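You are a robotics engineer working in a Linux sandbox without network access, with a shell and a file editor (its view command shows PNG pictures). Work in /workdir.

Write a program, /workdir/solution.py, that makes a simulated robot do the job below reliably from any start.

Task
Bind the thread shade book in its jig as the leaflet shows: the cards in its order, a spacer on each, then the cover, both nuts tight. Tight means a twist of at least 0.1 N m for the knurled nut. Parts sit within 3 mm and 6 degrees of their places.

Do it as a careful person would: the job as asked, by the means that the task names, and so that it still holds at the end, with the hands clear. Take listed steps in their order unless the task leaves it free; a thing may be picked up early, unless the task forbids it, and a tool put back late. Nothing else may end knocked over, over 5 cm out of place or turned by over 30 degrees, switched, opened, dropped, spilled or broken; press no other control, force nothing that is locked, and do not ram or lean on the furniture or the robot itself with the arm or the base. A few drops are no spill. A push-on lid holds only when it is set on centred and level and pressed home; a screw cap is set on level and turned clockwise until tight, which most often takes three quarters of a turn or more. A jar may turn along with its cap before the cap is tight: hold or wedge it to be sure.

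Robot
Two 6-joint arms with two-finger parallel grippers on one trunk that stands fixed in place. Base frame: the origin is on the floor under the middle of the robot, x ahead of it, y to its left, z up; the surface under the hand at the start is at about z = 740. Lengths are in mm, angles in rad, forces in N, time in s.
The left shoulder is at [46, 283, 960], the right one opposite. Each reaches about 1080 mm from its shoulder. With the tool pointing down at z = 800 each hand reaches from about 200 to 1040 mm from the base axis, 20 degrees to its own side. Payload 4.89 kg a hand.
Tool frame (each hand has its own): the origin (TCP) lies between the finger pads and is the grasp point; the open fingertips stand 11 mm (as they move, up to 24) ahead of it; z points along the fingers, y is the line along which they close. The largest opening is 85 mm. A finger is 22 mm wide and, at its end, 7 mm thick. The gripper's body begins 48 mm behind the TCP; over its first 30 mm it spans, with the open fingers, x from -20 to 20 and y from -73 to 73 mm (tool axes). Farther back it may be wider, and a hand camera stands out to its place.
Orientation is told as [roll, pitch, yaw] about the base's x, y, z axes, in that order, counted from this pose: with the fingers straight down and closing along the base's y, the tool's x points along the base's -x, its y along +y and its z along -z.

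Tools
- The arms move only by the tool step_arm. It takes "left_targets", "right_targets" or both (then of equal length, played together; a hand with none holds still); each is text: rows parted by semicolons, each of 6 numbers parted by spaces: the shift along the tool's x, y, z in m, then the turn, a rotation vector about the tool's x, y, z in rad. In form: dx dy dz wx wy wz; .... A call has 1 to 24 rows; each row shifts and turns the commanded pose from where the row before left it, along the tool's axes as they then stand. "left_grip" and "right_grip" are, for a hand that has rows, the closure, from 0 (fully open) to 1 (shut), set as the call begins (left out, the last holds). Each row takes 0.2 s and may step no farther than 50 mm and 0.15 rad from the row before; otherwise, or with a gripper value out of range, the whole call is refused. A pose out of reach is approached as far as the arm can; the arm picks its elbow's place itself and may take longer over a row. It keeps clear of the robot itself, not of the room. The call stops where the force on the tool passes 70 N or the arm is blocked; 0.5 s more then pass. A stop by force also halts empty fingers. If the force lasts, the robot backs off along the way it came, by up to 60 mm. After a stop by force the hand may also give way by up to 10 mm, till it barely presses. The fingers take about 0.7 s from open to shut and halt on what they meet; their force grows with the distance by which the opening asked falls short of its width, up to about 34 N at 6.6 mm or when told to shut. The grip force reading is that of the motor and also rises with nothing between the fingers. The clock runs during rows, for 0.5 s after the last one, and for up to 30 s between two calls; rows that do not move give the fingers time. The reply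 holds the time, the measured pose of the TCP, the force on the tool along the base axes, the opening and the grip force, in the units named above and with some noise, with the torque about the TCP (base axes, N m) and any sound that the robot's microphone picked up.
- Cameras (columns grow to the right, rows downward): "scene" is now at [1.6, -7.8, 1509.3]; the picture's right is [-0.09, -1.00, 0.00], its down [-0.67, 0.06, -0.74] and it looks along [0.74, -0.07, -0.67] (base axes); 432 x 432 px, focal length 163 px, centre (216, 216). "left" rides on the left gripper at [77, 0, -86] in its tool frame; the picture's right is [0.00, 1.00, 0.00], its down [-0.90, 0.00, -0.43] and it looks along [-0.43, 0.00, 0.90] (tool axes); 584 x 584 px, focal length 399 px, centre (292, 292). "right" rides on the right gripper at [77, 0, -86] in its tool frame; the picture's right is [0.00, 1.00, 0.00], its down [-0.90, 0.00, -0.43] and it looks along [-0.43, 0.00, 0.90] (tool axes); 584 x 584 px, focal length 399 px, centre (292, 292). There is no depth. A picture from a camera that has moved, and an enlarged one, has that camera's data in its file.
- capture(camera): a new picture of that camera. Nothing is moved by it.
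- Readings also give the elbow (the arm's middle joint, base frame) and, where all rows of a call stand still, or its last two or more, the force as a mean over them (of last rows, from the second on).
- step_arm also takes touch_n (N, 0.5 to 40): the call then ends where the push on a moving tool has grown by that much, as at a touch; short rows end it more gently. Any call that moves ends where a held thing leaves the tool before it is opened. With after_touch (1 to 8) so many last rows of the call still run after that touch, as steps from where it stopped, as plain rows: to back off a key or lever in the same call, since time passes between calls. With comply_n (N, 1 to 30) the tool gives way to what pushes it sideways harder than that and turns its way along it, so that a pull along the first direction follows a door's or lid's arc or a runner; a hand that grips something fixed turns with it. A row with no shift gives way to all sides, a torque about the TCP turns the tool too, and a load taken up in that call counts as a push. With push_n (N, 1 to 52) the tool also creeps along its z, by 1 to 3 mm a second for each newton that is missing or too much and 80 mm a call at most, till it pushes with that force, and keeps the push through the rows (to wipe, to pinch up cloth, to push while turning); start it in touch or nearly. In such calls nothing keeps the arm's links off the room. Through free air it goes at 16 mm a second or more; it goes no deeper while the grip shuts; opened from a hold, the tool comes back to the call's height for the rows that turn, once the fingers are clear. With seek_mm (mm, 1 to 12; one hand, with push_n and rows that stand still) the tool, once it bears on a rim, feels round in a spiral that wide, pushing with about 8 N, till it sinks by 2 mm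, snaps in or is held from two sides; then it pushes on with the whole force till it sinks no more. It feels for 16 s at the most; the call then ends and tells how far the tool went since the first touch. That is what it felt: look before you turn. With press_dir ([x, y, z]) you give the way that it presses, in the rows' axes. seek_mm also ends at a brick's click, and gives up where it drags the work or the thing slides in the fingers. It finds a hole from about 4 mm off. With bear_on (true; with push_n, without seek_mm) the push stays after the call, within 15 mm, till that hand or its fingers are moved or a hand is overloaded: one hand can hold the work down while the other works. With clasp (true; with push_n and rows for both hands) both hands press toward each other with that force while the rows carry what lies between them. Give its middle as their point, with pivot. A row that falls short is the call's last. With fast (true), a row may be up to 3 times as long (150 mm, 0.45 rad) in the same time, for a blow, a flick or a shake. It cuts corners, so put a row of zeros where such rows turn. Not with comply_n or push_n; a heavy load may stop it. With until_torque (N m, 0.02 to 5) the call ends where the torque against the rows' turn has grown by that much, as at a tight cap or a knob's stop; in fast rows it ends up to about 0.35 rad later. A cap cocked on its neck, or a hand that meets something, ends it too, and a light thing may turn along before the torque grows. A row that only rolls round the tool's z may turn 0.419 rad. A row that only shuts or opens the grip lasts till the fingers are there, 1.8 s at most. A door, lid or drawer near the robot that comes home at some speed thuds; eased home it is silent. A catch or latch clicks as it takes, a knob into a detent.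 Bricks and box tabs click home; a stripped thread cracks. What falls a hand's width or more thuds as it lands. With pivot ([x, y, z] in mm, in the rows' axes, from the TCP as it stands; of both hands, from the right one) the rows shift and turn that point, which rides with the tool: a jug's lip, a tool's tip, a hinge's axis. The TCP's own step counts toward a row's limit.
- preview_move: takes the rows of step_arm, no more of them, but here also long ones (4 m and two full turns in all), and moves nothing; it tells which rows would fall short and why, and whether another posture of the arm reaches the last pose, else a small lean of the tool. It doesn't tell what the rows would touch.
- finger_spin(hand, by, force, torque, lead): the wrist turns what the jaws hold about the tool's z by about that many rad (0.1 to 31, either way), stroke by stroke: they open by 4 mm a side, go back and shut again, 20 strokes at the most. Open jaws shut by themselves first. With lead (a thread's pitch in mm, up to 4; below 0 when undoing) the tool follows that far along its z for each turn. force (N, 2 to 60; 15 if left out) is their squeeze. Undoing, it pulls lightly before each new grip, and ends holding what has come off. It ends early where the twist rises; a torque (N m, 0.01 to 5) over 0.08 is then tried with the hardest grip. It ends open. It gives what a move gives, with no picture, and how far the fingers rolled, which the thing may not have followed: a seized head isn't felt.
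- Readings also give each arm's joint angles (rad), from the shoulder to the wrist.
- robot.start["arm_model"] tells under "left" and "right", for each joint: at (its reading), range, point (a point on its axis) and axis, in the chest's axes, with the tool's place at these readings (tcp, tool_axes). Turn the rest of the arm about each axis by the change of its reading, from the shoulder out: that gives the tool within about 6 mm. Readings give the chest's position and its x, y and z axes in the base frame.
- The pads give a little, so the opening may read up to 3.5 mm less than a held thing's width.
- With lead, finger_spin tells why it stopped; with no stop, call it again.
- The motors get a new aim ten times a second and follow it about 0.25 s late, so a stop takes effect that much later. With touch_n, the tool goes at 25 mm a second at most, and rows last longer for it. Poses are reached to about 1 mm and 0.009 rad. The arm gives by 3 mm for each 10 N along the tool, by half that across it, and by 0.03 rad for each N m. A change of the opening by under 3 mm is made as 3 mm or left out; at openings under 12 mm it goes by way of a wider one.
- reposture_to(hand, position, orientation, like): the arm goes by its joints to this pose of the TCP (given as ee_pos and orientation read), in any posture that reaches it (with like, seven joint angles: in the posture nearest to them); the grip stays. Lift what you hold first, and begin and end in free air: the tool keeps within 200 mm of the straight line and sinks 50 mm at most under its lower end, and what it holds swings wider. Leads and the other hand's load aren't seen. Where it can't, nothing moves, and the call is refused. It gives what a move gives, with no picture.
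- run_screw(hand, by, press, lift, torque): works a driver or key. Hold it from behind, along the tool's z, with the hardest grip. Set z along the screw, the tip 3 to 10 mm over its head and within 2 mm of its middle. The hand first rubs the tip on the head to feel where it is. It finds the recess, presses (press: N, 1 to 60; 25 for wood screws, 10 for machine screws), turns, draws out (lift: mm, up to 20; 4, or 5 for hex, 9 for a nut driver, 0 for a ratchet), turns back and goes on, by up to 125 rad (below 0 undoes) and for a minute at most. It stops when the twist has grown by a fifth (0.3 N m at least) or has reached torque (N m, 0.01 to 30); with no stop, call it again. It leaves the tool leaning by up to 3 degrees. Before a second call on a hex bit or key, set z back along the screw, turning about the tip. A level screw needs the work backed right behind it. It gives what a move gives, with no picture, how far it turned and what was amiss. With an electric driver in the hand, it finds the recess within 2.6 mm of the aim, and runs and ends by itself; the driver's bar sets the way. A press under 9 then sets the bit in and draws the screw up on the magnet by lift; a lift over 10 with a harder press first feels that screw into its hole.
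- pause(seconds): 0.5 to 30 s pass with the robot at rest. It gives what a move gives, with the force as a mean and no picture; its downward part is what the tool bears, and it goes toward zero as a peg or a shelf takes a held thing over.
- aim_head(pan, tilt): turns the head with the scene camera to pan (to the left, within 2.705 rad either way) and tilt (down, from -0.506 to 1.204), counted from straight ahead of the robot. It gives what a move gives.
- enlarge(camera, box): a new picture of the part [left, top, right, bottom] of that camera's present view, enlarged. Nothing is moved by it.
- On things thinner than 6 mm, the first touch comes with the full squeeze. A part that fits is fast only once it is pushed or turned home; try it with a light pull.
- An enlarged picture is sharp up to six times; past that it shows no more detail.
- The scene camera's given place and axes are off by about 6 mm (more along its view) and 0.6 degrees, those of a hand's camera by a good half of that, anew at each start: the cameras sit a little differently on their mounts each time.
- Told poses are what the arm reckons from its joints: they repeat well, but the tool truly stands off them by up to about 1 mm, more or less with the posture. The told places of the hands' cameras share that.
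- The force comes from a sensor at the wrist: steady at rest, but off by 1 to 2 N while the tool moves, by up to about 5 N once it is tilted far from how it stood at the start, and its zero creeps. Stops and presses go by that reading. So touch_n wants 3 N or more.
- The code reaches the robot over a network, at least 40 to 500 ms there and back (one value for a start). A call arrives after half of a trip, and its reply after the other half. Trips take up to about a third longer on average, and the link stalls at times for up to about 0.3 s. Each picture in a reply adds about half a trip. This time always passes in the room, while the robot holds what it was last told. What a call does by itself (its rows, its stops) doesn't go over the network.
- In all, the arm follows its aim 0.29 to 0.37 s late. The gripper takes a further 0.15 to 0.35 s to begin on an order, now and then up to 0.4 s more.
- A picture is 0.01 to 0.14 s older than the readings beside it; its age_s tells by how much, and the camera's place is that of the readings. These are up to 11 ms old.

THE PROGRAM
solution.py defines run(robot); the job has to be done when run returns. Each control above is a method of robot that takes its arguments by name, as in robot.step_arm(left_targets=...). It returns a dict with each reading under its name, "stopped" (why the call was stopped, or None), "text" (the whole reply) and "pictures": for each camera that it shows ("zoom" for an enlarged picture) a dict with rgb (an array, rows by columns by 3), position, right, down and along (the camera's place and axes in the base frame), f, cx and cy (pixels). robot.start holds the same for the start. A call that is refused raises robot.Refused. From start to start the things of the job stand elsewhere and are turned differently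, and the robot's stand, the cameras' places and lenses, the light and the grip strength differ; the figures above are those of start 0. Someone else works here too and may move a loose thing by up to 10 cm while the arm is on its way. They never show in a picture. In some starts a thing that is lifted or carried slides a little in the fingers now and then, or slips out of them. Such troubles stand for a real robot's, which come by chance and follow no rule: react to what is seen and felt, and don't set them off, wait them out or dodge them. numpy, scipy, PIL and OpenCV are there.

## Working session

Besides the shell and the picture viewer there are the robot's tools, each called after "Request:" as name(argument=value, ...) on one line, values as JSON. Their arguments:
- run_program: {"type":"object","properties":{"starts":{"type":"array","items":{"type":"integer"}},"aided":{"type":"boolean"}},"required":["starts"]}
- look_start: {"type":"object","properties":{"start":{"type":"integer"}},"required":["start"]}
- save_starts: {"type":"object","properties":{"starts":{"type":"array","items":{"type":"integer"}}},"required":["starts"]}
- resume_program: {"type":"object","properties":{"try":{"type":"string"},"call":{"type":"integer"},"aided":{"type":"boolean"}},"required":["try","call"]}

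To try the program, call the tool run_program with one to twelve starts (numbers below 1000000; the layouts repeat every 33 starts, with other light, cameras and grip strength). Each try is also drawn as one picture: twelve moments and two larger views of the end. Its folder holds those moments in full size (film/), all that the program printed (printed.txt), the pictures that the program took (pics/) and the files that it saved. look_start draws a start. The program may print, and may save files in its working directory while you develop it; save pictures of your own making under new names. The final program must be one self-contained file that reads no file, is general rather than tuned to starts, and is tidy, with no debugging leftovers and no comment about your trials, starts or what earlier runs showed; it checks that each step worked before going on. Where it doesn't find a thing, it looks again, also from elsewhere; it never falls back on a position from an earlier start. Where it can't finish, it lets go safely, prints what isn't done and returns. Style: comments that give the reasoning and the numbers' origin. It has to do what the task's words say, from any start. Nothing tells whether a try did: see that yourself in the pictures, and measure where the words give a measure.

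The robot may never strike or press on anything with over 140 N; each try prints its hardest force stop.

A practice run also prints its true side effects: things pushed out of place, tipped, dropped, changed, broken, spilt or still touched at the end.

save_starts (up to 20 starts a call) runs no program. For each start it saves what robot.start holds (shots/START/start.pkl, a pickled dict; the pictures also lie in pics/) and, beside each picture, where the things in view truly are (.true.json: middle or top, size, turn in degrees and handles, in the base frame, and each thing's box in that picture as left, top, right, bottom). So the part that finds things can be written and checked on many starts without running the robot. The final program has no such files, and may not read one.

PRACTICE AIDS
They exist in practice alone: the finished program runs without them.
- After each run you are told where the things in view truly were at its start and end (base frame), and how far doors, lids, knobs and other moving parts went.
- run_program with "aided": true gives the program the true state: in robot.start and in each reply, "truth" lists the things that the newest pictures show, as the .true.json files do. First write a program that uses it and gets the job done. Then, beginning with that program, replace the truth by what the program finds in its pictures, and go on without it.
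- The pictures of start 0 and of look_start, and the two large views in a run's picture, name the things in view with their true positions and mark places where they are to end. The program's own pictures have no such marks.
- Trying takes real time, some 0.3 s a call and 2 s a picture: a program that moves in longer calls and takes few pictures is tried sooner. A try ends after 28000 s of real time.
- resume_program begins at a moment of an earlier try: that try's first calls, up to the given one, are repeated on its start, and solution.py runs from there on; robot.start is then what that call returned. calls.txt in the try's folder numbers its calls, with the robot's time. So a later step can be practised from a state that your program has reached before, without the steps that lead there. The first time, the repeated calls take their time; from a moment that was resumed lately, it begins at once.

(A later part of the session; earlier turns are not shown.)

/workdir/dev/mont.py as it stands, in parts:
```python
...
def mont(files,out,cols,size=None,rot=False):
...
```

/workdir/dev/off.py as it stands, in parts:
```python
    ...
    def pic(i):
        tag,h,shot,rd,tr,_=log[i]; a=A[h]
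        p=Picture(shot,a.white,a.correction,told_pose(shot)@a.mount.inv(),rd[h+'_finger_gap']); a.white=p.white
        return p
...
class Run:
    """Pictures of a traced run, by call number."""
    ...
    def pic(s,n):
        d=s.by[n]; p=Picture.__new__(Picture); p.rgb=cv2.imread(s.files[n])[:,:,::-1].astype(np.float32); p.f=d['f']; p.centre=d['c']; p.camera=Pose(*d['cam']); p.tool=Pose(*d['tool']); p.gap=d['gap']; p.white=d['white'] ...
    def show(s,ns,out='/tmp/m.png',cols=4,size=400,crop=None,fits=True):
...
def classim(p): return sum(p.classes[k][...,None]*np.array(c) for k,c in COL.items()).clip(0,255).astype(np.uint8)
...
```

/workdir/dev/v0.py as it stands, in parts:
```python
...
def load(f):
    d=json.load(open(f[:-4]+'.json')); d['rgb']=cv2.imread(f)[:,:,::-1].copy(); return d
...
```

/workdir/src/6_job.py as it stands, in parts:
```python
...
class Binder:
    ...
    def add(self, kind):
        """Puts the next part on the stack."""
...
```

Request:
run_program(starts=[195,196,197,198,199,200,208,209,211,214,215,216])

```text
start 195: the program ran to its end; ended at 1218 s after 432 calls; force stops 0; side effects: none; picture: runs/032_start195/film.png
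truly, at the start (base frame, mm): red shade card middle [833.0, -21.0, 761.0], turned -77.0 degrees; spine spacer middle [689.0, -223.0, 760.0], turned -86.0 degrees; yellow shade card middle [927.0, 414.0, 761.0], turned -84.0 degrees; spine spacer middle [739.0, -219.0, 760.0], turned -86.0 degrees; green shade card middle [740.0, -43.0, 761.0], turned -77.0 degrees; spine spacer middle [789.0, -216.0, 760.0], turned -86.0 degrees; blue shade card middle [738.0, 394.0, 761.0], turned -84.0 degrees; spine spacer middle [839.0, -212.0, 760.0], turned -86.0 degrees; purple shade card middle [925.0, 1.0, 761.0], turned -77.0 degrees; spine spacer middle [889.0, -209.0, 760.0], turned -86.0 degrees; stitched cover middle [833.0, 404.0, 761.0], turned -84.0 degrees; knurled nut middle [656.0, 375.0, 746.0], turned -139.0 degrees; knurled nut middle [1028.0, 488.0, 746.0], turned -72.0 degrees; spacer rest middle [789.0, -216.0, 749.0], turned -86.0 degrees; left card rest middle [833.0, 404.0, 749.0], turned -84.0 degrees; back board middle [811.0, 180.0, 770.0], turned -90.0 degrees
truly, at the end (base frame, mm): red shade card middle [811.0, 179.0, 755.0], turned -90.0 degrees; yellow shade card middle [811.0, 179.0, 760.0], turned -90.0 degrees; purple shade card middle [812.0, 180.0, 775.0], turned -90.0 degrees; stitched cover middle [812.0, 179.0, 779.0], turned -90.0 degrees; knurled nut middle [832.0, 229.0, 788.0], turned -86.0 degrees; knurled nut middle [832.0, 129.0, 788.0], turned -162.0 degrees; left card rest middle [833.0, 404.0, 749.0], turned -84.0 degrees; spacer rest middle [789.0, -216.0, 749.0], turned -86.0 degrees; back board middle [812.0, 179.0, 769.0], turned -90.0 degrees

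start 196: the program ran to its end; ended at 1221 s after 496 calls; force stops 0; side effects: none; picture: runs/032_start196/film.png
truly, at the start (base frame, mm): red shade card middle [796.0, -115.0, 761.0], turned -81.0 degrees; spine spacer middle [701.0, -316.0, 760.0], turned -97.0 degrees; yellow shade card middle [878.0, 315.0, 761.0], turned -76.0 degrees; spine spacer middle [751.0, -322.0, 760.0], turned -97.0 degrees; green shade card middle [702.0, -130.0, 761.0], turned -81.0 degrees; spine spacer middle [801.0, -328.0, 760.0], turned -97.0 degrees; blue shade card middle [694.0, 268.0, 761.0], turned -76.0 degrees; spine spacer middle [850.0, -333.0, 760.0], turned -97.0 degrees; purple shade card middle [890.0, -99.0, 761.0], turned -81.0 degrees; spine spacer middle [900.0, -339.0, 760.0], turned -97.0 degrees; stitched cover middle [786.0, 292.0, 761.0], turned -76.0 degrees; knurled nut middle [716.0, 108.0, 746.0], turned -175.0 degrees; knurled nut middle [870.0, 150.0, 746.0], turned -75.0 degrees; spacer rest middle [801.0, -328.0, 749.0], turned -97.0 degrees; left card rest middle [786.0, 292.0, 749.0], turned -76.0 degrees; back board middle [811.0, 80.0, 770.0], turned -90.0 degrees
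truly, at the end (base frame, mm): yellow shade card middle [812.0, 79.0, 760.0], turned -89.0 degrees; green shade card middle [811.0, 79.0, 765.0], turned -89.0 degrees; purple shade card middle [811.0, 80.0, 775.0], turned -90.0 degrees; stitched cover middle [811.0, 79.0, 779.0], turned -90.0 degrees; knurled nut middle [831.0, 130.0, 788.0], turned -124.0 degrees; knurled nut middle [832.0, 30.0, 788.0], turned -61.0 degrees; spacer rest middle [801.0, -328.0, 749.0], turned -97.0 degrees; left card rest middle [786.0, 292.0, 749.0], turned -76.0 degrees

start 197: the program ran to its end; ended at 1092 s after 499 calls; force stops 0; side effects: none; picture: runs/032_start197/film.png
truly, at the start (base frame, mm): red shade card middle [845.0, -109.0, 761.0], turned -81.0 degrees; spine spacer middle [817.0, -323.0, 760.0], turned -95.0 degrees; yellow shade card middle [957.0, 295.0, 761.0], turned -103.0 degrees; spine spacer middle [866.0, -328.0, 760.0], turned -95.0 degrees; green shade card middle [751.0, -123.0, 761.0], turned -81.0 degrees; spine spacer middle [916.0, -333.0, 760.0], turned -95.0 degrees; blue shade card middle [772.0, 338.0, 761.0], turned -103.0 degrees; spine spacer middle [966.0, -337.0, 760.0], turned -95.0 degrees; purple shade card middle [939.0, -94.0, 761.0], turned -81.0 degrees; spine spacer middle [1016.0, -342.0, 760.0], turned -95.0 degrees; stitched cover middle [864.0, 317.0, 761.0], turned -103.0 degrees; knurled nut middle [680.0, 368.0, 746.0], turned -163.0 degrees; knurled nut middle [799.0, 110.0, 746.0], turned 149.0 degrees
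truly, at the end (base frame, mm): yellow shade card middle [862.0, 79.0, 760.0], turned -90.0 degrees; purple shade card middle [862.0, 79.0, 775.0], turned -90.0 degrees; stitched cover middle [862.0, 80.0, 780.0], turned -90.0 degrees; left card rest middle [864.0, 317.0, 749.0], turned -103.0 degrees; spacer rest middle [916.0, -333.0, 749.0], turned -95.0 degrees
Not done: a nut is out of reach.

start 198: the program ran to its end; ended at 1392 s after 522 calls; force stops 0; side effects: none; picture: runs/032_start198/film.png
truly, at the start (base frame, mm): red shade card middle [811.0, -89.0, 761.0], turned -87.0 degrees; spine spacer middle [788.0, -362.0, 760.0], turned -76.0 degrees; yellow shade card middle [987.0, 310.0, 761.0], turned -80.0 degrees; spine spacer middle [836.0, -349.0, 760.0], turned -76.0 degrees; green shade card middle [716.0, -94.0, 761.0], turned -87.0 degrees; spine spacer middle [885.0, -337.0, 760.0], turned -76.0 degrees; blue shade card middle [800.0, 278.0, 761.0], turned -80.0 degrees; spine spacer middle [933.0, -324.0, 760.0], turned -76.0 degrees; purple shade card middle [906.0, -84.0, 761.0], turned -87.0 degrees; spine spacer middle [982.0, -312.0, 760.0], turned -76.0 degrees; stitched cover middle [893.0, 294.0, 761.0], turned -80.0 degrees; knurled nut middle [901.0, 171.0, 746.0], turned -98.0 degrees; back board middle [811.0, 80.0, 770.0], turned -90.0 degrees; spacer rest middle [885.0, -337.0, 749.0], turned -76.0 degrees; right card rest middle [811.0, -89.0, 749.0], turned -87.0 degrees; left card rest middle [893.0, 294.0, 749.0], turned -80.0 degrees
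truly, at the end (base frame, mm): yellow shade card middle [812.0, 81.0, 760.0], turned -90.0 degrees; purple shade card middle [811.0, 79.0, 775.0], turned -90.0 degrees; stitched cover middle [812.0, 80.0, 779.0], turned -89.0 degrees; knurled nut middle [832.0, 30.0, 788.0], turned 11.0 degrees; knurled nut middle [832.0, 130.0, 788.0], turned -142.0 degrees; spacer rest middle [885.0, -337.0, 749.0], turned -76.0 degrees; left card rest middle [893.0, 294.0, 749.0], turned -80.0 degrees

start 199: the program ran to its end; ended at 1278 s after 500 calls; force stops 0; side effects: none; picture: runs/032_start199/film.png
truly, at the start (base frame, mm): red shade card middle [946.0, -183.0, 761.0], turned -84.0 degrees; spine spacer middle [726.0, -429.0, 760.0], turned -79.0 degrees; yellow shade card middle [938.0, 318.0, 761.0], turned -74.0 degrees; spine spacer middle [775.0, -420.0, 760.0], turned -79.0 degrees; green shade card middle [852.0, -194.0, 761.0], turned -84.0 degrees; spine spacer middle [824.0, -411.0, 760.0], turned -79.0 degrees; blue shade card middle [755.0, 266.0, 761.0], turned -74.0 degrees; spine spacer middle [874.0, -402.0, 760.0], turned -79.0 degrees; purple shade card middle [1041.0, -173.0, 761.0], turned -84.0 degrees; spine spacer middle [923.0, -392.0, 760.0], turned -79.0 degrees; stitched cover middle [847.0, 292.0, 761.0], turned -74.0 degrees; knurled nut middle [664.0, 288.0, 746.0], turned 26.0 degrees; knurled nut middle [771.0, 11.0, 746.0], turned -40.0 degrees; spacer rest middle [824.0, -411.0, 749.0], turned -79.0 degrees; right card rest middle [946.0, -183.0, 749.0], turned -84.0 degrees
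truly, at the end (base frame, mm): red shade card middle [861.0, 30.0, 755.0], turned -90.0 degrees; yellow shade card middle [862.0, 30.0, 760.0], turned -90.0 degrees; purple shade card middle [861.0, 30.0, 775.0], turned -90.0 degrees; stitched cover middle [861.0, 30.0, 779.0], turned -90.0 degrees; knurled nut middle [882.0, -21.0, 788.0], turned -48.0 degrees; knurled nut middle [881.0, 79.0, 788.0], turned 12.0 degrees; spacer rest middle [824.0, -411.0, 749.0], turned -79.0 degrees; left card rest middle [847.0, 292.0, 749.0], turned -74.0 degrees

start 200: the program ran to its end; ended at 1091 s after 466 calls; force stops 0; side effects: none; picture: runs/032_start200/film.png
truly, at the start (base frame, mm): red shade card middle [869.0, -112.0, 761.0], turned -102.0 degrees; spine spacer middle [718.0, -340.0, 760.0], turned -81.0 degrees; yellow shade card middle [982.0, 321.0, 761.0], turned -76.0 degrees; spine spacer middle [767.0, -331.0, 760.0], turned -81.0 degrees; green shade card middle [776.0, -92.0, 761.0], turned -102.0 degrees; spine spacer middle [816.0, -323.0, 760.0], turned -81.0 degrees; blue shade card middle [797.0, 275.0, 761.0], turned -76.0 degrees; spine spacer middle [866.0, -315.0, 760.0], turned -81.0 degrees; purple shade card middle [962.0, -131.0, 761.0], turned -102.0 degrees; spine spacer middle [915.0, -307.0, 760.0], turned -81.0 degrees; stitched cover middle [890.0, 298.0, 761.0], turned -76.0 degrees; knurled nut middle [718.0, 520.0, 746.0], turned -175.0 degrees; spacer rest middle [816.0, -323.0, 749.0], turned -81.0 degrees; right card rest middle [869.0, -112.0, 749.0], turned -102.0 degrees; left card rest middle [890.0, 298.0, 749.0], turned -76.0 degrees; back board middle [861.0, 80.0, 770.0], turned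 -90.0 degrees
truly, at the end (base frame, mm): purple shade card middle [862.0, 79.0, 775.0], turned -90.0 degrees; stitched cover middle [862.0, 80.0, 779.0], turned -90.0 degrees; knurled nut middle [882.0, 130.0, 788.0], turned -111.0 degrees; knurled nut middle [882.0, 30.0, 788.0], turned 105.0 degrees; spacer rest middle [816.0, -323.0, 749.0], turned -81.0 degrees; left card rest middle [890.0, 298.0, 749.0], turned -76.0 degrees

start 208: the program ran to its end; ended at 1367 s after 530 calls; force stops 0; side effects: none; picture: runs/032_start208/film.png
truly, at the start (base frame, mm): red shade card middle [766.0, -175.0, 761.0], turned -83.0 degrees; spine spacer middle [681.0, -371.0, 760.0], turned -109.0 degrees; yellow shade card middle [871.0, 216.0, 761.0], turned -95.0 degrees; spine spacer middle [728.0, -387.0, 760.0], turned -109.0 degrees; green shade card middle [671.0, -187.0, 761.0], turned -83.0 degrees; spine spacer middle [775.0, -403.0, 760.0], turned -109.0 degrees; blue shade card middle [682.0, 231.0, 761.0], turned -95.0 degrees; spine spacer middle [823.0, -419.0, 760.0], turned -109.0 degrees; purple shade card middle [860.0, -164.0, 761.0], turned -83.0 degrees; spine spacer middle [870.0, -435.0, 760.0], turned -109.0 degrees; stitched cover middle [776.0, 223.0, 761.0], turned -95.0 degrees; knurled nut middle [756.0, 357.0, 746.0], turned -27.0 degrees; spacer rest middle [775.0, -403.0, 749.0], turned -109.0 degrees; right card rest middle [766.0, -175.0, 749.0], turned -83.0 degrees; left card rest middle [776.0, 223.0, 749.0], turned -95.0 degrees; back board middle [811.0, 30.0, 770.0], turned -90.0 degrees
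truly, at the end (base frame, mm): yellow shade card middle [811.0, 30.0, 760.0], turned -90.0 degrees; green shade card middle [811.0, 29.0, 765.0], turned -89.0 degrees; purple shade card middle [811.0, 29.0, 775.0], turned -89.0 degrees; stitched cover middle [811.0, 29.0, 779.0], turned -90.0 degrees; knurled nut middle [831.0, 80.0, 788.0], turned -123.0 degrees; knurled nut middle [832.0, -20.0, 788.0], turned -167.0 degrees; spacer rest middle [775.0, -403.0, 749.0], turned -109.0 degrees; left card rest middle [776.0, 223.0, 749.0], turned -95.0 degrees; right card rest middle [766.0, -175.0, 749.0], turned -83.0 degrees

start 209: the program ran to its end; ended at 1104 s after 446 calls; force stops 0; side effects: none; picture: runs/032_start209/film.png
truly, at the start (base frame, mm): red shade card middle [901.0, -37.0, 761.0], turned -93.0 degrees; spine spacer middle [803.0, -259.0, 760.0], turned -86.0 degrees; yellow shade card middle [965.0, 374.0, 761.0], turned -85.0 degrees; spine spacer middle [853.0, -256.0, 760.0], turned -86.0 degrees; green shade card middle [806.0, -33.0, 761.0], turned -93.0 degrees; spine spacer middle [903.0, -253.0, 760.0], turned -86.0 degrees; blue shade card middle [776.0, 357.0, 761.0], turned -85.0 degrees; spine spacer middle [953.0, -250.0, 760.0], turned -86.0 degrees; purple shade card middle [996.0, -42.0, 761.0], turned -93.0 degrees; spine spacer middle [1003.0, -246.0, 760.0], turned -86.0 degrees; stitched cover middle [870.0, 365.0, 761.0], turned -85.0 degrees; back board middle [811.0, 180.0, 770.0], turned -90.0 degrees; left card rest middle [870.0, 365.0, 749.0], turned -85.0 degrees
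truly, at the end (base frame, mm): red shade card middle [812.0, 179.0, 755.0], turned -90.0 degrees; yellow shade card middle [812.0, 180.0, 760.0], turned -90.0 degrees; purple shade card middle [812.0, 179.0, 775.0], turned -90.0 degrees; spine spacer middle [832.0, 179.0, 776.0], turned -89.0 degrees; stitched cover middle [811.0, 180.0, 779.0], turned -90.0 degrees; knurled nut middle [832.0, 130.0, 788.0], turned 112.0 degrees; knurled nut middle [832.0, 230.0, 788.0], turned 26.0 degrees; left card rest middle [870.0, 365.0, 749.0], turned -85.0 degrees

start 211: the program ran to its end; ended at 107 s after 46 calls; force stops 0; side effects: none; picture: runs/032_start211/film.png
truly, at the start (base frame, mm): red shade card middle [827.0, -40.0, 761.0], turned -94.0 degrees; spine spacer middle [728.0, -238.0, 760.0], turned -115.0 degrees; yellow shade card middle [859.0, 409.0, 761.0], turned -79.0 degrees; spine spacer middle [774.0, -259.0, 760.0], turned -115.0 degrees; green shade card middle [733.0, -34.0, 761.0], turned -94.0 degrees; spine spacer middle [819.0, -280.0, 760.0], turned -115.0 degrees; blue shade card middle [673.0, 372.0, 761.0], turned -79.0 degrees; spine spacer middle [865.0, -300.0, 760.0], turned -115.0 degrees; purple shade card middle [922.0, -46.0, 761.0], turned -94.0 degrees; spine spacer middle [910.0, -321.0, 760.0], turned -115.0 degrees; stitched cover middle [766.0, 390.0, 761.0], turned -79.0 degrees; knurled nut middle [678.0, 195.0, 746.0], turned 160.0 degrees; knurled nut middle [941.0, 538.0, 746.0], turned 94.0 degrees; spacer rest middle [819.0, -280.0, 749.0], turned -115.0 degrees; right card rest middle [827.0, -40.0, 749.0], turned -94.0 degrees; left card rest middle [766.0, 390.0, 749.0], turned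 -79.0 degrees
truly, at the end (base frame, mm): red shade card middle [827.0, -40.0, 761.0], turned -94.0 degrees; spine spacer middle [728.0, -238.0, 760.0], turned -115.0 degrees; yellow shade card middle [859.0, 409.0, 761.0], turned -79.0 degrees; spine spacer middle [774.0, -259.0, 760.0], turned -115.0 degrees; green shade card middle [733.0, -34.0, 761.0], turned -94.0 degrees; spine spacer middle [819.0, -280.0, 760.0], turned -115.0 degrees; blue shade card middle [673.0, 372.0, 761.0], turned -79.0 degrees; spine spacer middle [865.0, -300.0, 760.0], turned -115.0 degrees; purple shade card middle [922.0, -46.0, 761.0], turned -94.0 degrees; spine spacer middle [910.0, -321.0, 760.0], turned -115.0 degrees; stitched cover middle [766.0, 390.0, 761.0], turned -79.0 degrees; knurled nut middle [678.0, 195.0, 746.0], turned 160.0 degrees; left card rest middle [766.0, 390.0, 749.0], turned -79.0 degrees; spacer rest middle [819.0, -280.0, 749.0], turned -115.0 degrees
Not done: the left camera could not be calibrated on the jig.

start 214: the program ran to its end; ended at 1209 s after 439 calls; force stops 0; side effects: none; picture: runs/032_start214/film.png
truly, at the start (base frame, mm): red shade card middle [857.0, -107.0, 761.0], turned -91.0 degrees; spine spacer middle [685.0, -405.0, 760.0], turned -63.0 degrees; yellow shade card middle [875.0, 336.0, 761.0], turned -90.0 degrees; spine spacer middle [730.0, -382.0, 760.0], turned -63.0 degrees; green shade card middle [762.0, -105.0, 761.0], turned -91.0 degrees; spine spacer middle [774.0, -360.0, 760.0], turned -63.0 degrees; blue shade card middle [685.0, 338.0, 761.0], turned -90.0 degrees; spine spacer middle [819.0, -337.0, 760.0], turned -63.0 degrees; purple shade card middle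 [952.0, -108.0, 761.0], turned -91.0 degrees; spine spacer middle [864.0, -314.0, 760.0], turned -63.0 degrees; stitched cover middle [780.0, 337.0, 761.0], turned -90.0 degrees; knurled nut middle [705.0, 166.0, 746.0], turned -170.0 degrees; knurled nut middle [984.0, 205.0, 746.0], turned 23.0 degrees; left card rest middle [780.0, 337.0, 749.0], turned -90.0 degrees; spacer rest middle [774.0, -360.0, 749.0], turned -63.0 degrees; back board middle [811.0, 80.0, 770.0], turned -90.0 degrees
truly, at the end (base frame, mm): purple shade card middle [812.0, 80.0, 775.0], turned -90.0 degrees; stitched cover middle [812.0, 80.0, 779.0], turned -90.0 degrees; knurled nut middle [832.0, 30.0, 788.0], turned -130.0 degrees; knurled nut middle [832.0, 130.0, 788.0], turned -73.0 degrees; spacer rest middle [774.0, -360.0, 749.0], turned -63.0 degrees; left card rest middle [780.0, 337.0, 749.0], turned -90.0 degrees

start 215: the program ran to its end; ended at 1216 s after 444 calls; force stops 0; side effects: none; picture: runs/032_start215/film.png
truly, at the start (base frame, mm): red shade card middle [817.0, -52.0, 761.0], turned -99.0 degrees; spine spacer middle [743.0, -232.0, 760.0], turned -115.0 degrees; yellow shade card middle [1038.0, 311.0, 761.0], turned -92.0 degrees; spine spacer middle [788.0, -252.0, 760.0], turned -115.0 degrees; green shade card middle [723.0, -36.0, 761.0], turned -99.0 degrees; spine spacer middle [834.0, -273.0, 760.0], turned -115.0 degrees; blue shade card middle [848.0, 317.0, 761.0], turned -92.0 degrees; spine spacer middle [879.0, -294.0, 760.0], turned -115.0 degrees; purple shade card middle [910.0, -67.0, 761.0], turned -99.0 degrees; spine spacer middle [925.0, -315.0, 760.0], turned -115.0 degrees; stitched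 cover middle [943.0, 314.0, 761.0], turned -92.0 degrees; knurled nut middle [995.0, 534.0, 746.0], turned -137.0 degrees; spacer rest middle [834.0, -273.0, 749.0], turned -115.0 degrees; right card rest middle [817.0, -52.0, 749.0], turned -99.0 degrees; left card rest middle [943.0, 314.0, 749.0], turned -92.0 degrees; back board middle [861.0, 130.0, 770.0], turned -90.0 degrees
truly, at the end (base frame, mm): red shade card middle [861.0, 129.0, 755.0], turned -91.0 degrees; yellow shade card middle [862.0, 130.0, 760.0], turned -90.0 degrees; green shade card middle [861.0, 129.0, 765.0], turned -91.0 degrees; blue shade card middle [861.0, 130.0, 770.0], turned -91.0 degrees; purple shade card middle [861.0, 129.0, 775.0], turned -91.0 degrees; stitched cover middle [861.0, 129.0, 779.0], turned -91.0 degrees; knurled nut middle [881.0, 79.0, 788.0], turned 107.0 degrees; knurled nut middle [882.0, 179.0, 788.0], turned -79.0 degrees; spacer rest middle [834.0, -273.0, 749.0], turned -115.0 degrees

start 216: the program ran to its end; ended at 1183 s after 465 calls; force stops 0; side effects: none; picture: runs/032_start216/film.png
truly, at the start (base frame, mm): red shade card middle [822.0, -168.0, 761.0], turned -84.0 degrees; spine spacer middle [652.0, -401.0, 760.0], turned -79.0 degrees; yellow shade card middle [883.0, 257.0, 761.0], turned -80.0 degrees; spine spacer middle [702.0, -392.0, 760.0], turned -79.0 degrees; green shade card middle [728.0, -179.0, 761.0], turned -84.0 degrees; spine spacer middle [751.0, -383.0, 760.0], turned -79.0 degrees; blue shade card middle [696.0, 223.0, 761.0], turned -80.0 degrees; spine spacer middle [800.0, -373.0, 760.0], turned -79.0 degrees; purple shade card middle [916.0, -158.0, 761.0], turned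 -84.0 degrees; spine spacer middle [849.0, -364.0, 760.0], turned -79.0 degrees; stitched cover middle [789.0, 240.0, 761.0], turned -80.0 degrees; knurled nut middle [824.0, 367.0, 746.0], turned 55.0 degrees; knurled nut middle [965.0, 310.0, 746.0], turned 84.0 degrees; left card rest middle [789.0, 240.0, 749.0], turned -80.0 degrees; spacer rest middle [751.0, -383.0, 749.0], turned -79.0 degrees; back board middle [811.0, 30.0, 770.0], turned -90.0 degrees
truly, at the end (base frame, mm): red shade card middle [812.0, 30.0, 755.0], turned -90.0 degrees; yellow shade card middle [812.0, 30.0, 760.0], turned -90.0 degrees; green shade card middle [812.0, 29.0, 765.0], turned -90.0 degrees; purple shade card middle [811.0, 29.0, 775.0], turned -90.0 degrees; stitched cover middle [811.0, 30.0, 779.0], turned -90.0 degrees; knurled nut middle [832.0, 80.0, 788.0], turned 174.0 degrees; knurled nut middle [832.0, -20.0, 788.0], turned 64.0 degrees; spacer rest middle [751.0, -383.0, 749.0], turned -79.0 degrees; left card rest middle [789.0, 240.0, 749.0], turned -80.0 degrees
```

```bash
cd /workdir && for s in 195 196 197 198 199 200 208 209 214 215 216; do echo "== $s"; grep -E 'SHORT|False|< confirm None|> survey|> put_back|held thing|INJECT|drag_clear|> turn_nut|upside_down True|> draw_nearer|LYING' runs/032_start$s/trace.txt | grep -v 'upside_down False' | cut -c1-90 | tail -n +2 | head -24; done; cut -c1-200 runs/032_start211/trace.txt | head -60
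```

```text
== 195
[341 840] > survey (nut)
[366 902] < pick_nut (L,<-9.5,0.0,29.6 y-0.002 t2.594>,False)
[374 922]   INJECT flip <809.5,178.8,782.5 y-0.011 t0.000>
[374 922] > turn_nut (<809.5,178.8,782.5 y-0.000 t0.000>,<809.5,178.8,782.5 y0.170 t0.000>
[384 946]   locate_nut pic384 <808.5,178.8,782.5 y1.369 t0.000> LYING
[387 954]   locate_nut pic387 <808.8,184.2,782.5 y1.577 t0.000> LYING
[387 954] > turn_nut (<808.8,184.2,782.5 y1.577 t0.000>,<808.8,184.2,782.5 y1.277 t0.000>,
== 196
[340 710] > survey (nut)
[372 777]   INJECT flip <812.3,79.5,782.5 y-0.008 t0.000>
[372 777] > turn_nut (<812.3,79.5,782.5 y-0.000 t0.000>,<812.3,79.5,782.5 y0.170 t0.000>,<
[383 804]   locate_nut pic383 <810.3,79.0,782.5 y1.050 t0.000> LYING
[385 808]   locate_nut pic385 <810.4,79.1,782.5 y1.074 t0.000> LYING
[385 808] > turn_nut (<810.4,79.1,782.5 y1.074 t0.000>,<810.4,79.1,782.5 y0.774 t0.000>,<8
[397 841]   upside_down True
[397 841] > turn_nut (<810.5,78.6,782.5 y-0.013 t0.000>,<810.5,78.6,782.5 y0.162 t0.000>,<
[410 878] > survey (nut)
[430 922] > survey (nut)
[450 967]   locate_nut pic450 <810.4,77.9,782.0 y1.023 t0.000> LYING
[450 967] > turn_nut (<810.4,77.9,782.0 y1.023 t0.000>,<810.4,77.9,782.0 y0.723 t0.000>,<8
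== 197
[259 441] > draw_nearer purple <937.9,-95.7,759.0 y0.145 t0.000> 10
[287 488] > draw_nearer spacer <1015.8,-342.0,759.0 y-0.105 t0.000> 40
[381 800]   INJECT flip <860.5,79.2,782.4 y-0.002 t0.000>
[381 800] > turn_nut (<860.5,79.2,782.4 y-0.000 t0.000>,<860.5,79.2,782.4 y0.170 t0.000>,<
[396 841]   locate_nut pic396 <860.8,75.8,782.4 y1.119 t0.000> LYING
[396 841] > turn_nut (<860.8,75.8,782.4 y1.119 t0.000>,<860.8,75.8,782.4 y0.819 t0.000>,<8
[409 881]   upside_down True
[409 881] > turn_nut (<859.5,75.3,782.4 y-0.008 t0.000>,<859.5,75.3,782.4 y0.166 t0.000>,<
[424 923]   locate_nut pic424 <857.1,76.9,782.4 y1.006 t0.000> LYING
[449 970] < tighten False
[449 970] > survey (nut)
[468 1013]   locate_nut pic468 <938.2,-5.0,740.0 y-0.037 t0.000> LYING
[471 1025]   locate_nut pic471 <935.0,-4.7,740.0 y-0.131 t0.000> LYING
[476 1034] > survey (nut)
== 198
[250 502] > draw_nearer spacer <981.6,-313.4,759.0 y0.247 t0.000> 40
[349 823]   INJECT flip <811.4,79.4,782.8 y-0.000 t0.000>
[349 823] > turn_nut (<811.4,79.4,782.8 y-0.000 t0.000>,<811.4,79.4,782.8 y0.170 t0.000>,<
[361 858]   locate_nut pic361 <811.3,77.0,782.8 y1.100 t0.000> LYING
[368 876]   INJECT lying on table <959.2,460.9,768.9 y-0.663 t3.142>
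[368 876] > survey (nut)
[388 927]   locate_nut pic388 <958.7,464.3,740.0 y0.936 t0.000> LYING
[395 942] > survey (nut)
[415 990]   locate_nut pic415 <963.2,461.8,740.0 y0.947 t0.000> LYING
[417 996]   locate_nut pic417 <961.7,456.9,740.0 y1.841 t0.000> LYING
[422 1005] > survey (nut)
[444 1060] > survey (nut)
[464 1111]   locate_nut pic464 <967.7,458.3,740.0 y2.689 t0.000> LYING
[466 1118]   locate_nut pic466 <962.3,456.3,740.0 y2.551 t0.000> LYING
[469 1125] < pick_nut (L,<4.3,0.0,27.7 y0.003 t3.139>,False)
[477 1145]   locate_nut pic477 <810.0,81.5,782.8 y1.124 t0.000> LYING
[477 1145] > turn_nut (<810.0,81.5,782.8 y1.124 t0.000>,<810.0,81.5,782.8 y0.824 t0.000>,<
== 199
[230 424] > draw_nearer purple <1042.5,-176.7,759.0 y0.095 t0.000> 95
[239 446] > draw_nearer purple <1016.4,-175.4,759.0 y0.110 t0.000> 75
[358 805]   INJECT flip <862.5,29.8,783.2 y0.005 t0.000>
[358 805] > turn_nut (<862.5,29.8,783.2 y-0.000 t0.000>,<862.5,29.8,783.2 y0.170 t0.000>,<
[370 836]   locate_nut pic370 <860.0,29.5,783.2 y1.144 t0.000> LYING
[377 852]   INJECT lying on table <663.7,288.0,768.9 y0.232 t3.142>
[377 852] > survey (nut)
[403 912]    step_arm l (690.90,260.20,850.00) F (0.50,-0.70,0.60) gap 8.30 STOP stopped i
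[403 912] < set_nut False
[403 912] < rest_nut False
[408 921] < tighten False
[408 921] > survey (nut)
[427 963]   upside_down True
[432 976] < pick_nut (L,<-3.4,0.0,29.0 y0.005 t2.943>,False)
[441 996]   upside_down True
[441 996] > turn_nut (<861.5,29.4,783.2 y-0.018 t0.000>,<861.5,29.4,783.2 y0.157 t0.000>,<
[452 1022]   locate_nut pic452 <862.1,30.0,783.2 y1.170 t0.000> LYING
[452 1022] > turn_nut (<862.1,30.0,783.2 y1.170 t0.000>,<862.1,30.0,783.2 y0.870 t0.000>,<
== 200
[351 714]   INJECT flip <861.8,79.3,782.6 y-0.000 t0.000>
[351 714] > turn_nut (<861.8,79.3,782.6 y-0.000 t0.000>,<861.8,79.3,782.6 y0.170 t0.000>,<
[363 744]   locate_nut pic363 <861.3,77.9,782.6 y1.077 t0.000> LYING
[370 758]   INJECT lying on table <718.9,519.7,768.9 y2.371 t3.142>
[370 758] > survey (nut)
[390 800]   locate_nut pic390 <722.2,520.5,740.0 y2.352 t0.000> LYING
[392 804]   locate_nut pic392 <718.6,518.1,740.0 y2.372 t0.000> LYING
[395 810] < pick_nut (L,<-9.3,0.0,28.9 y-0.001 t2.594>,False)
[405 832]   locate_nut pic405 <865.2,76.9,782.6 y0.005 t0.000> LYING
[410 840] < set_nut False
[418 855]   locate_nut pic418 <862.8,76.8,782.9 y1.206 t0.000> LYING
[418 855] > turn_nut (<862.8,76.8,782.9 y1.206 t0.000>,<862.8,76.8,782.9 y0.906 t0.000>,<8
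[430 879]   locate_nut pic430 <861.4,77.5,782.9 y0.839 t0.000> LYING
== 208
[324 746]   INJECT flip <809.3,30.2,782.8 y-0.013 t0.000>
[324 746] > turn_nut (<809.3,30.2,782.8 y-0.000 t0.000>,<809.3,30.2,782.8 y0.170 t0.000>,<
[333 764]   locate_nut pic333 <809.0,32.2,782.8 y1.177 t0.000> LYING
[340 780]   INJECT lying on table <871.1,413.2,768.9 y1.805 t3.142>
[340 780] > survey (nut)
[360 827]   locate_nut pic360 <872.0,414.9,740.0 y0.197 t0.000> LYING
[367 842] > survey (nut)
[387 889]   locate_nut pic387 <865.3,417.0,740.0 y0.505 t0.000> LYING
[389 895] > survey (nut)
[409 947]   locate_nut pic409 <929.4,389.8,740.0 y1.067 t0.000> LYING
[416 960] > survey (nut)
[436 1008]   locate_nut pic436 <929.1,388.3,740.0 y2.638 t0.000> LYING
[441 1019] < pick_nut (L,<0.1,0.0,27.2 y-0.002 t3.137>,False)
[448 1032]   locate_nut pic448 <809.3,30.9,782.8 y1.564 t0.000> LYING
[448 1032] > turn_nut (<809.3,30.9,782.8 y1.564 t0.000>,<809.3,30.9,782.8 y1.264 t0.000>,<
[457 1051]   upside_down True
[457 1051] > turn_nut (<809.1,31.8,782.8 y-0.013 t0.000>,<809.1,31.8,782.8 y0.162 t0.000>,
[468 1080]   locate_nut pic468 <810.6,27.8,782.8 y2.944 t0.000> LYING
[468 1080] > turn_nut (<810.6,27.8,782.8 y2.944 t0.000>,<810.6,27.8,782.8 y2.644 t0.000>,<
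[478 1111]   locate_nut pic478 <808.4,30.7,782.8 y1.067 t0.000> LYING
[478 1111] > turn_nut (<808.4,30.7,782.8 y1.067 t0.000>,<808.4,30.7,782.8 y0.767 t0.000>,<
== 209
[233 402] > draw_nearer purple <995.1,-44.6,759.0 y-0.056 t0.000> 45
[242 423] > draw_nearer purple <967.9,-40.1,759.0 y-0.066 t0.000> 20
[267 463] > draw_nearer spacer <1002.1,-248.7,759.0 y0.062 t0.000> 50
[357 757]   INJECT flip <810.7,180.1,782.2 y-0.009 t0.000>
[357 757] > turn_nut (<810.7,180.1,782.2 y-0.000 t0.000>,<810.7,180.1,782.2 y0.170 t0.000>
[367 777]   locate_nut pic367 <809.9,180.5,782.2 y1.412 t0.000> LYING
[370 785]   locate_nut pic370 <812.2,178.0,782.2 y3.011 t0.000> LYING
[370 785] > turn_nut (<812.2,178.0,782.2 y3.011 t0.000>,<812.2,178.0,782.2 y2.711 t0.000>,
[379 813]   locate_nut pic379 <810.6,180.3,782.2 y1.127 t0.000> LYING
[379 813] > turn_nut (<810.6,180.3,782.2 y1.127 t0.000>,<810.6,180.3,782.2 y0.827 t0.000>,
[389 836]   upside_down True
[389 836] > turn_nut (<810.4,179.4,782.2 y-0.009 t0.000>,<810.4,179.4,782.2 y0.165 t0.000>
[401 867]   locate_nut pic401 <809.7,180.1,782.2 y1.210 t0.000> LYING
[401 867] > turn_nut (<809.7,180.1,782.2 y1.210 t0.000>,<809.7,180.1,782.2 y0.910 t0.000>,
== 214
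[345 838]   INJECT flip <811.8,77.4,782.4 y-0.005 t0.000>
[345 838] > turn_nut (<811.8,77.4,782.4 y-0.000 t0.000>,<811.8,77.4,782.4 y0.170 t0.000>,<
[357 872]   locate_nut pic357 <812.7,74.5,782.4 y1.109 t0.000> LYING
[362 886]   locate_nut pic362 <812.7,75.6,782.4 y2.489 t0.000> LYING
[382 928] < set_nut False
[390 946]   locate_nut pic390 <810.6,78.0,782.9 y0.951 t0.000> LYING
[390 946] > turn_nut (<810.6,78.0,782.9 y0.951 t0.000>,<810.6,78.0,782.9 y0.651 t0.000>,<8
== 215
[98 219] > draw_nearer yellow <1036.7,312.7,759.0 y-0.029 t0.000> 80
[98 219] > draw_nearer cover <941.7,315.4,759.0 y-0.025 t0.000> 57.01
[98 219] > draw_nearer blue <846.8,317.9,759.0 y-0.026 t0.000> 34.01
[105 238] > draw_nearer yellow <1036.7,312.7,759.0 y-0.029 t0.000> 80
[105 238] > draw_nearer cover <941.7,315.4,759.0 y-0.025 t0.000> 57.01
[111 250] > draw_nearer yellow <1036.7,312.7,759.0 y-0.029 t0.000> 80
[358 826]   INJECT flip <860.4,128.5,782.5 y0.004 t0.000>
[358 826] > turn_nut (<860.4,128.5,782.5 y-0.000 t0.000>,<860.4,128.5,782.5 y0.170 t0.000>
[368 850]   locate_nut pic368 <860.7,130.6,782.5 y1.357 t0.000> LYING
[371 859]   locate_nut pic371 <861.2,130.4,782.5 y1.351 t0.000> LYING
[371 859] > turn_nut (<861.2,130.4,782.5 y1.351 t0.000>,<861.2,130.4,782.5 y1.051 t0.000>,
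[381 883]   upside_down True
[381 883] > turn_nut (<861.9,131.5,782.5 y0.004 t0.000>,<861.9,131.5,782.5 y0.178 t0.000>,
[392 912]   locate_nut pic392 <861.5,130.4,782.5 y1.198 t0.000> LYING
[392 912] > turn_nut (<861.5,130.4,782.5 y1.198 t0.000>,<861.5,130.4,782.5 y0.898 t0.000>,
[405 946]   locate_nut pic405 <859.8,126.4,782.5 y1.061 t0.000> LYING
== 216
[235 436]    step_arm r (880.10,-102.80,817.20) F (0.50,-0.60,0.20) gap 49.90 STOP stopped
[235 436] < thread False
[235 436] > put_back R purple <10.1,0.0,14.2 y-1.571 t3.138> <916.8,-157.5,759.0 y0.110 t0
[235 436] < put_back False
[244 447] < seated False
[244 447] > survey (purple)
[375 825]   INJECT flip <811.5,30.5,783.0 y-0.009 t0.000>
[375 825] > turn_nut (<811.5,30.5,783.0 y-0.000 t0.000>,<811.5,30.5,783.0 y0.170 t0.000>,<
[385 847]   locate_nut pic385 <815.7,30.9,783.0 y1.141 t0.000> LYING
[388 856]   locate_nut pic388 <812.5,33.0,783.0 y1.147 t0.000> LYING
[388 856] > turn_nut (<812.5,33.0,783.0 y1.147 t0.000>,<812.5,33.0,783.0 y0.847 t0.000>,<8
[398 879]   upside_down True
[398 879] > turn_nut (<812.5,34.7,783.0 y-0.009 t0.000>,<812.5,34.7,783.0 y0.166 t0.000>,<
[409 909]   locate_nut pic409 <811.5,32.5,783.0 y2.584 t0.000> LYING
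[409 909] > turn_nut (<811.5,32.5,783.0 y2.584 t0.000>,<811.5,32.5,783.0 y2.284 t0.000>,<8
[420 943]   locate_nut pic420 <812.3,33.0,783.0 y0.685 t0.000> LYING
[420 943] > turn_nut (<812.3,33.0,783.0 y0.685 t0.000>,<812.3,33.0,783.0 y0.385 t0.000>,<8
[2 8] > read_leaflet
[6 10] < read_leaflet (red,yellow,green,blue,purple)
[6 10] > find_jig
[25 61]   measure pic25 jig <809.2,131.9,745.7 y0.004 t0.007> sh 0.99 d [ 0.4  0.  -1.6] [-1.  6. -6.]
[25 61]   measure pic25 jig <809.1,131.7,746.7 y-3.139 t0.040> sh 0.61 d [-0.3  0.1 -0.7] [14. 37. -7.]
[25 61] < find_jig <809.2,131.9,749.0 y0.004 t0.000>
[25 61] > calibrate L <809.2,131.9,749.0 y0.004 t0.000>
[35 82] < calibrate False {} [0. 0. 0.]
[35 82] > calibrate L <809.2,131.9,749.0 y0.004 t0.000>
[44 101] < calibrate False {} [0. 0. 0.]
[46 107] end
```

```bash
cd /workdir && cat > /tmp/a.py <<'E'
exec(open('dev/off.py').read())
R=Run('032_start211'); ns=sorted(R.by); print(ns)
R.show([n for n in ns if 25<=n<=35],cols=3,size=520)
E
python3 /tmp/a.py
```

```text
[8, 10, 13, 17, 19, 22, 25, 29, 31, 33, 35, 38, 40, 42, 44]
```

View /tmp/m.png

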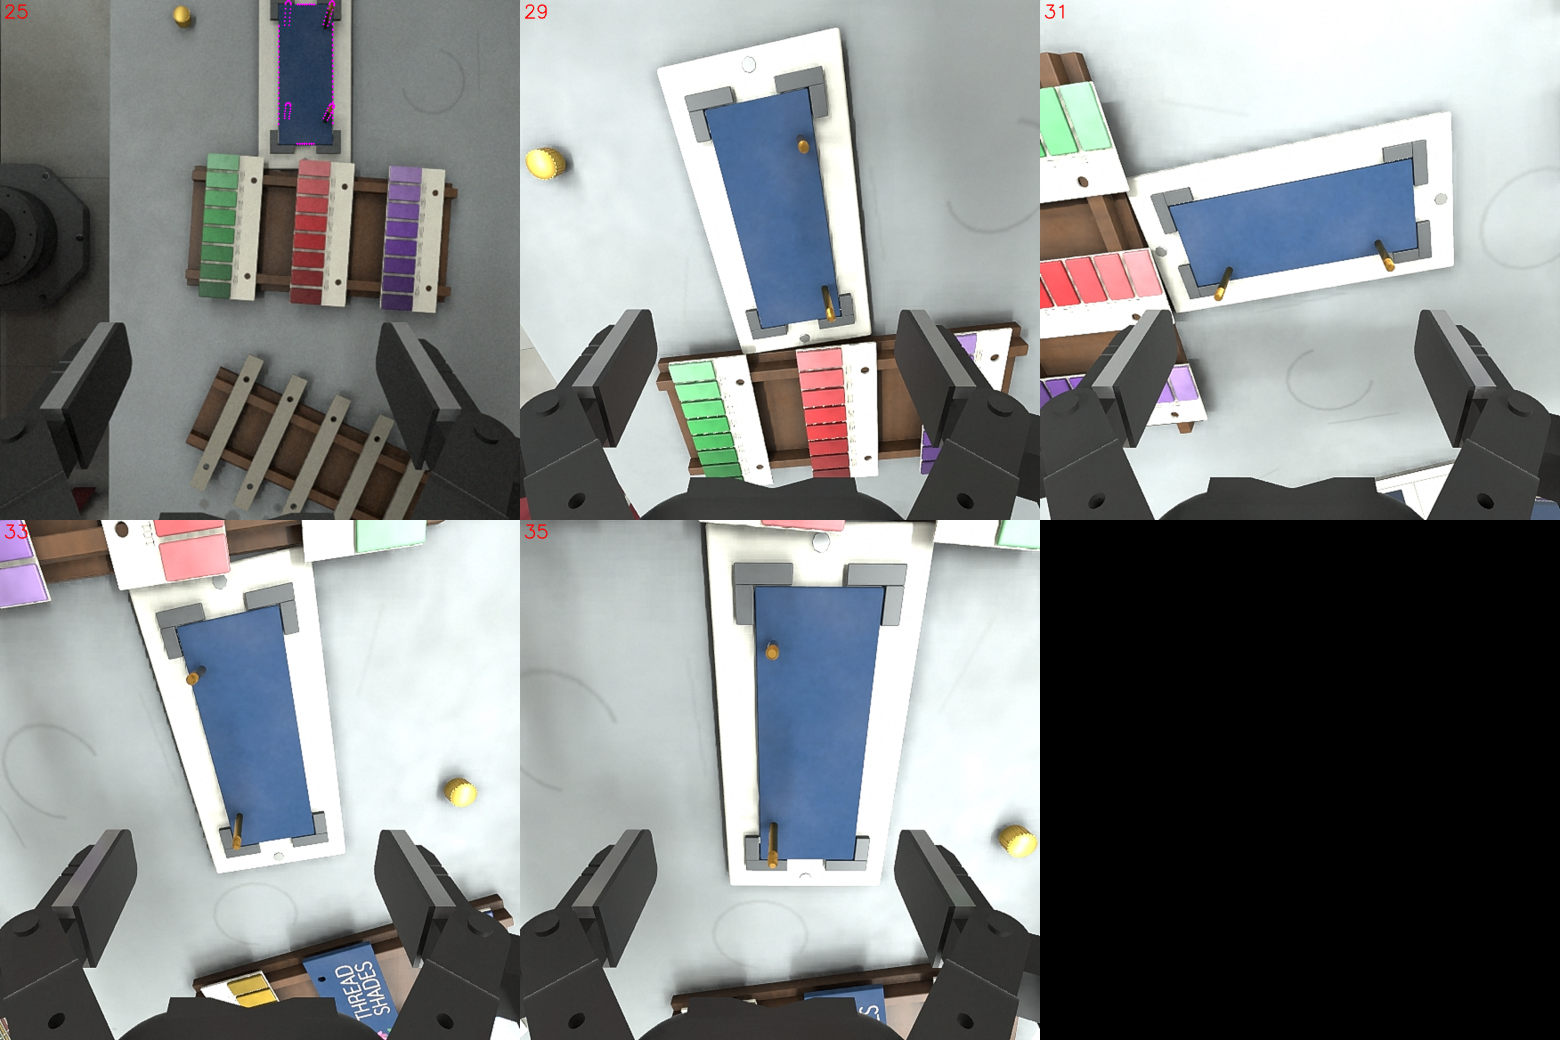

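```bash
cd /workdir && cat > /tmp/a.py <<'E'
exec(open('dev/off.py').read())
rows=[]
for d in sorted(glob.glob('runs/0*/pics.pkl')):
    try: I=pickle.load(open(d,'rb'))
    except Exception: continue
    for side in('left','right'):
        w=[i['white'] for i in I if i['side']==side]
        if w: rows.append((float(np.mean(w[0])),d.split('/')[1],side,w[0]))
seen=set(); out=[]
for r in sorted(rows,key=lambda r:r[0]):
    k=(r[1].split('start')[1],r[2])
    if k not in seen: seen.add(k); out.append(r)
print(len(out)); print(np.percentile([r[0] for r in out],[0,2,10,25,50,75,90,98,100]))
for r in out[:6]+out[-14:]: print('%.0f'%r[0],*r[1:])
R=Run('032_start211'); ims=[]
for n in (8,10,13,29):
    p=R.pic(n); ims+=[p.rgb[:,:,::-1].astype(np.uint8)]
for n in (8,10,13,29): ims+=[classim(R.pic(n))]
mont(ims,'/tmp/m.png',4,450)
E
python3 /tmp/a.py
```

```text
158
[ 90.31  94.89 105.24 109.97 117.02 123.97 131.28 139.48 226.07]
90 010_start6 right [83.38 91.7  95.86]
91 024_start135 right [87.35 90.82 94.54]
94 031_start185 right [94.65 94.61 91.48]
95 024_start138 right [89.96 96.11 97.92]
96 024_start145 left [104.83  96.34  87.7 ]
96 021_start102 right [94.56 96.82 97.97]
132 031_start192 right [130.11 133.15 133.17]
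134 021_start104 right [130.98 134.68 134.84]
134 031_start190 right [132.37 133.76 135.8 ]
134 019_start45 left [131.8  134.62 135.83]
134 029_start3 left [132.69 135.4  134.88]
134 020_start100 right [134.36 134.31 134.43]
137 024_start145 right [137.72 139.69 134.92]
138 020_start127 right [137.47 139.46 136.28]
138 019_start81 right [135.72 139.42 140.15]
139 031_start190 left [134.87 139.51 143.1 ]
140 032_start208 left [136.41 139.73 142.46]
143 032_start200 left [137.91 145.47 146.91]
155 018_start61 right [146.54 156.65 160.33]
226 032_start211 left [220.72 229.54 227.95]
```

View /tmp/m.png

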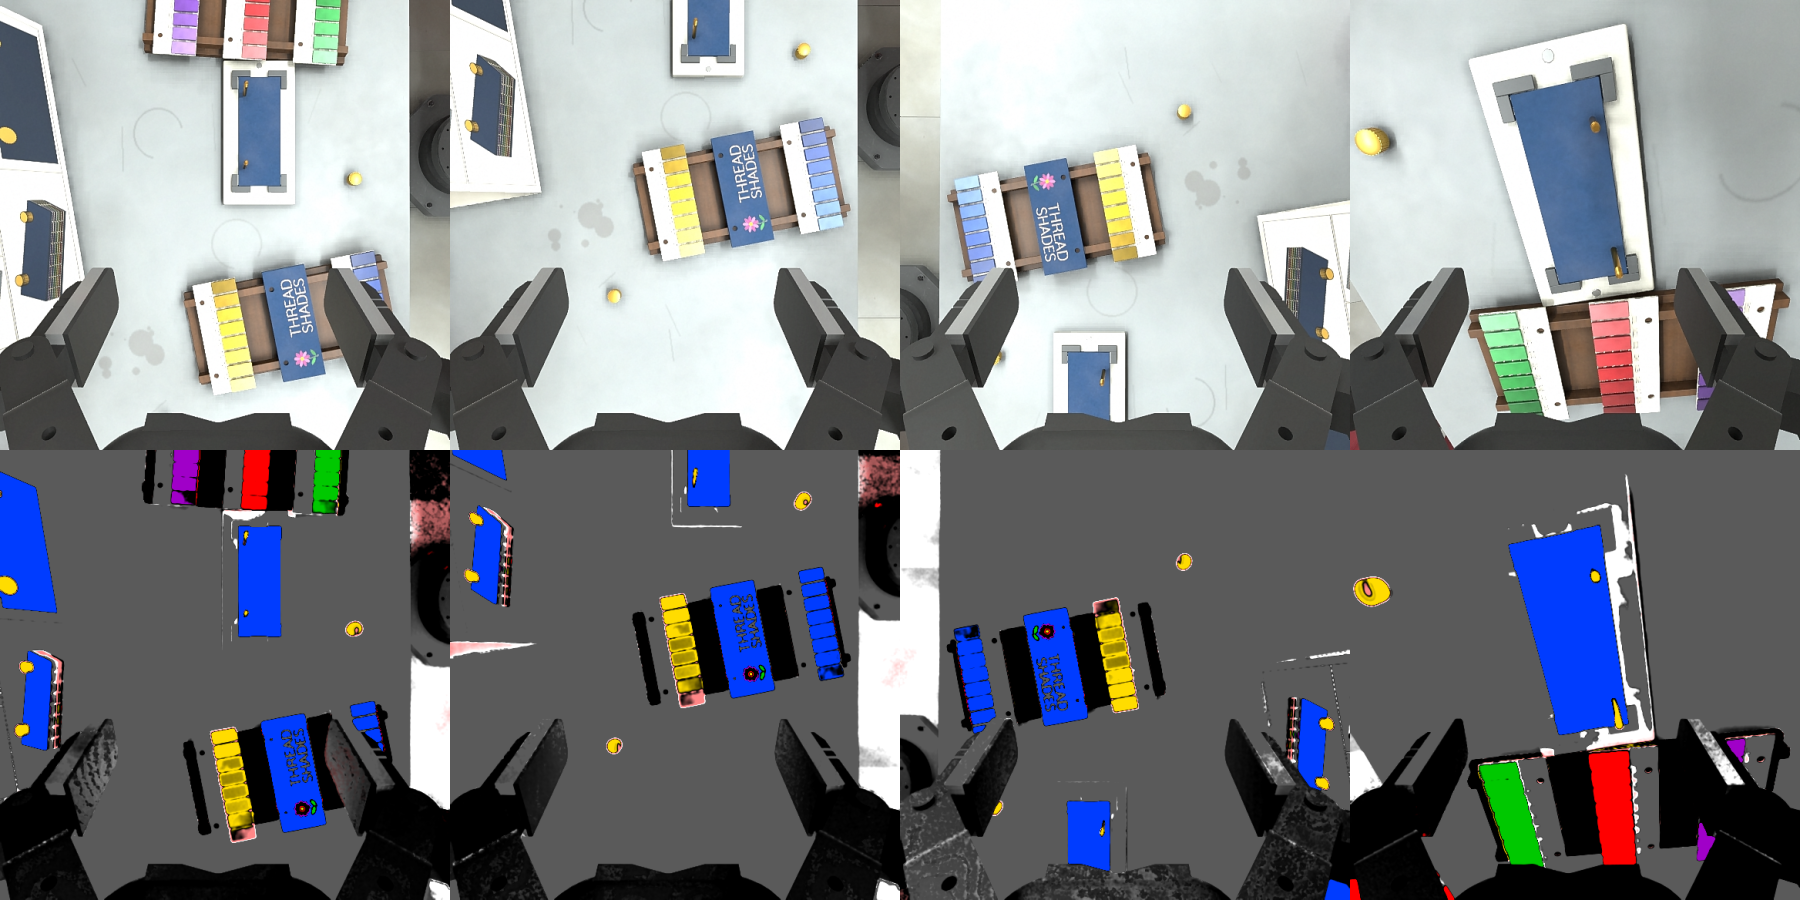

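```bash
cd /workdir && ls runs/032_start211/pics | head -8; cat > /tmp/a.py <<'E'
exec(open('dev/off.py').read())
ims=[]
for r in ('032_start211','018_start61','010_start6','032_start200'):
    for c in ('left','right','scene'):
        f=sorted(glob.glob(f'runs/{r}/pics/000_{c}.png'))
        if f:
            im=cv2.imread(f[0]); print(r,c,im.mean().round(),np.median(im),np.percentile(im,[90,97,99])); ims.append(im)
mont(ims,'/tmp/m.png',6,280)
E
python3 /tmp/a.py
```

```text
000_left.json
000_left.png
000_right.json
000_right.png
000_scene.json
000_scene.png
005_scene.json
005_scene.png
032_start211 left 174.0 196.0 [242. 255. 255.]
032_start211 right 99.0 110.0 [132. 165. 195.]
032_start211 scene 112.0 109.0 [175. 200. 220.]
018_start61 left 92.0 102.0 [125. 155. 162.]
018_start61 right 119.0 135.0 [169. 177. 223.]
018_start61 scene 86.0 91.0 [123. 147. 166.]
010_start6 left 95.0 109.0 [135. 157. 172.]
010_start6 right 107.0 115.0 [151. 161. 189.]
010_start6 scene 101.0 104.0 [155. 173. 190.]
032_start200 left 103.0 113.0 [134. 156. 192.]
032_start200 right 90.0 100.0 [123. 132. 166.]
032_start200 scene 111.0 106.0 [182. 202. 219.]
```

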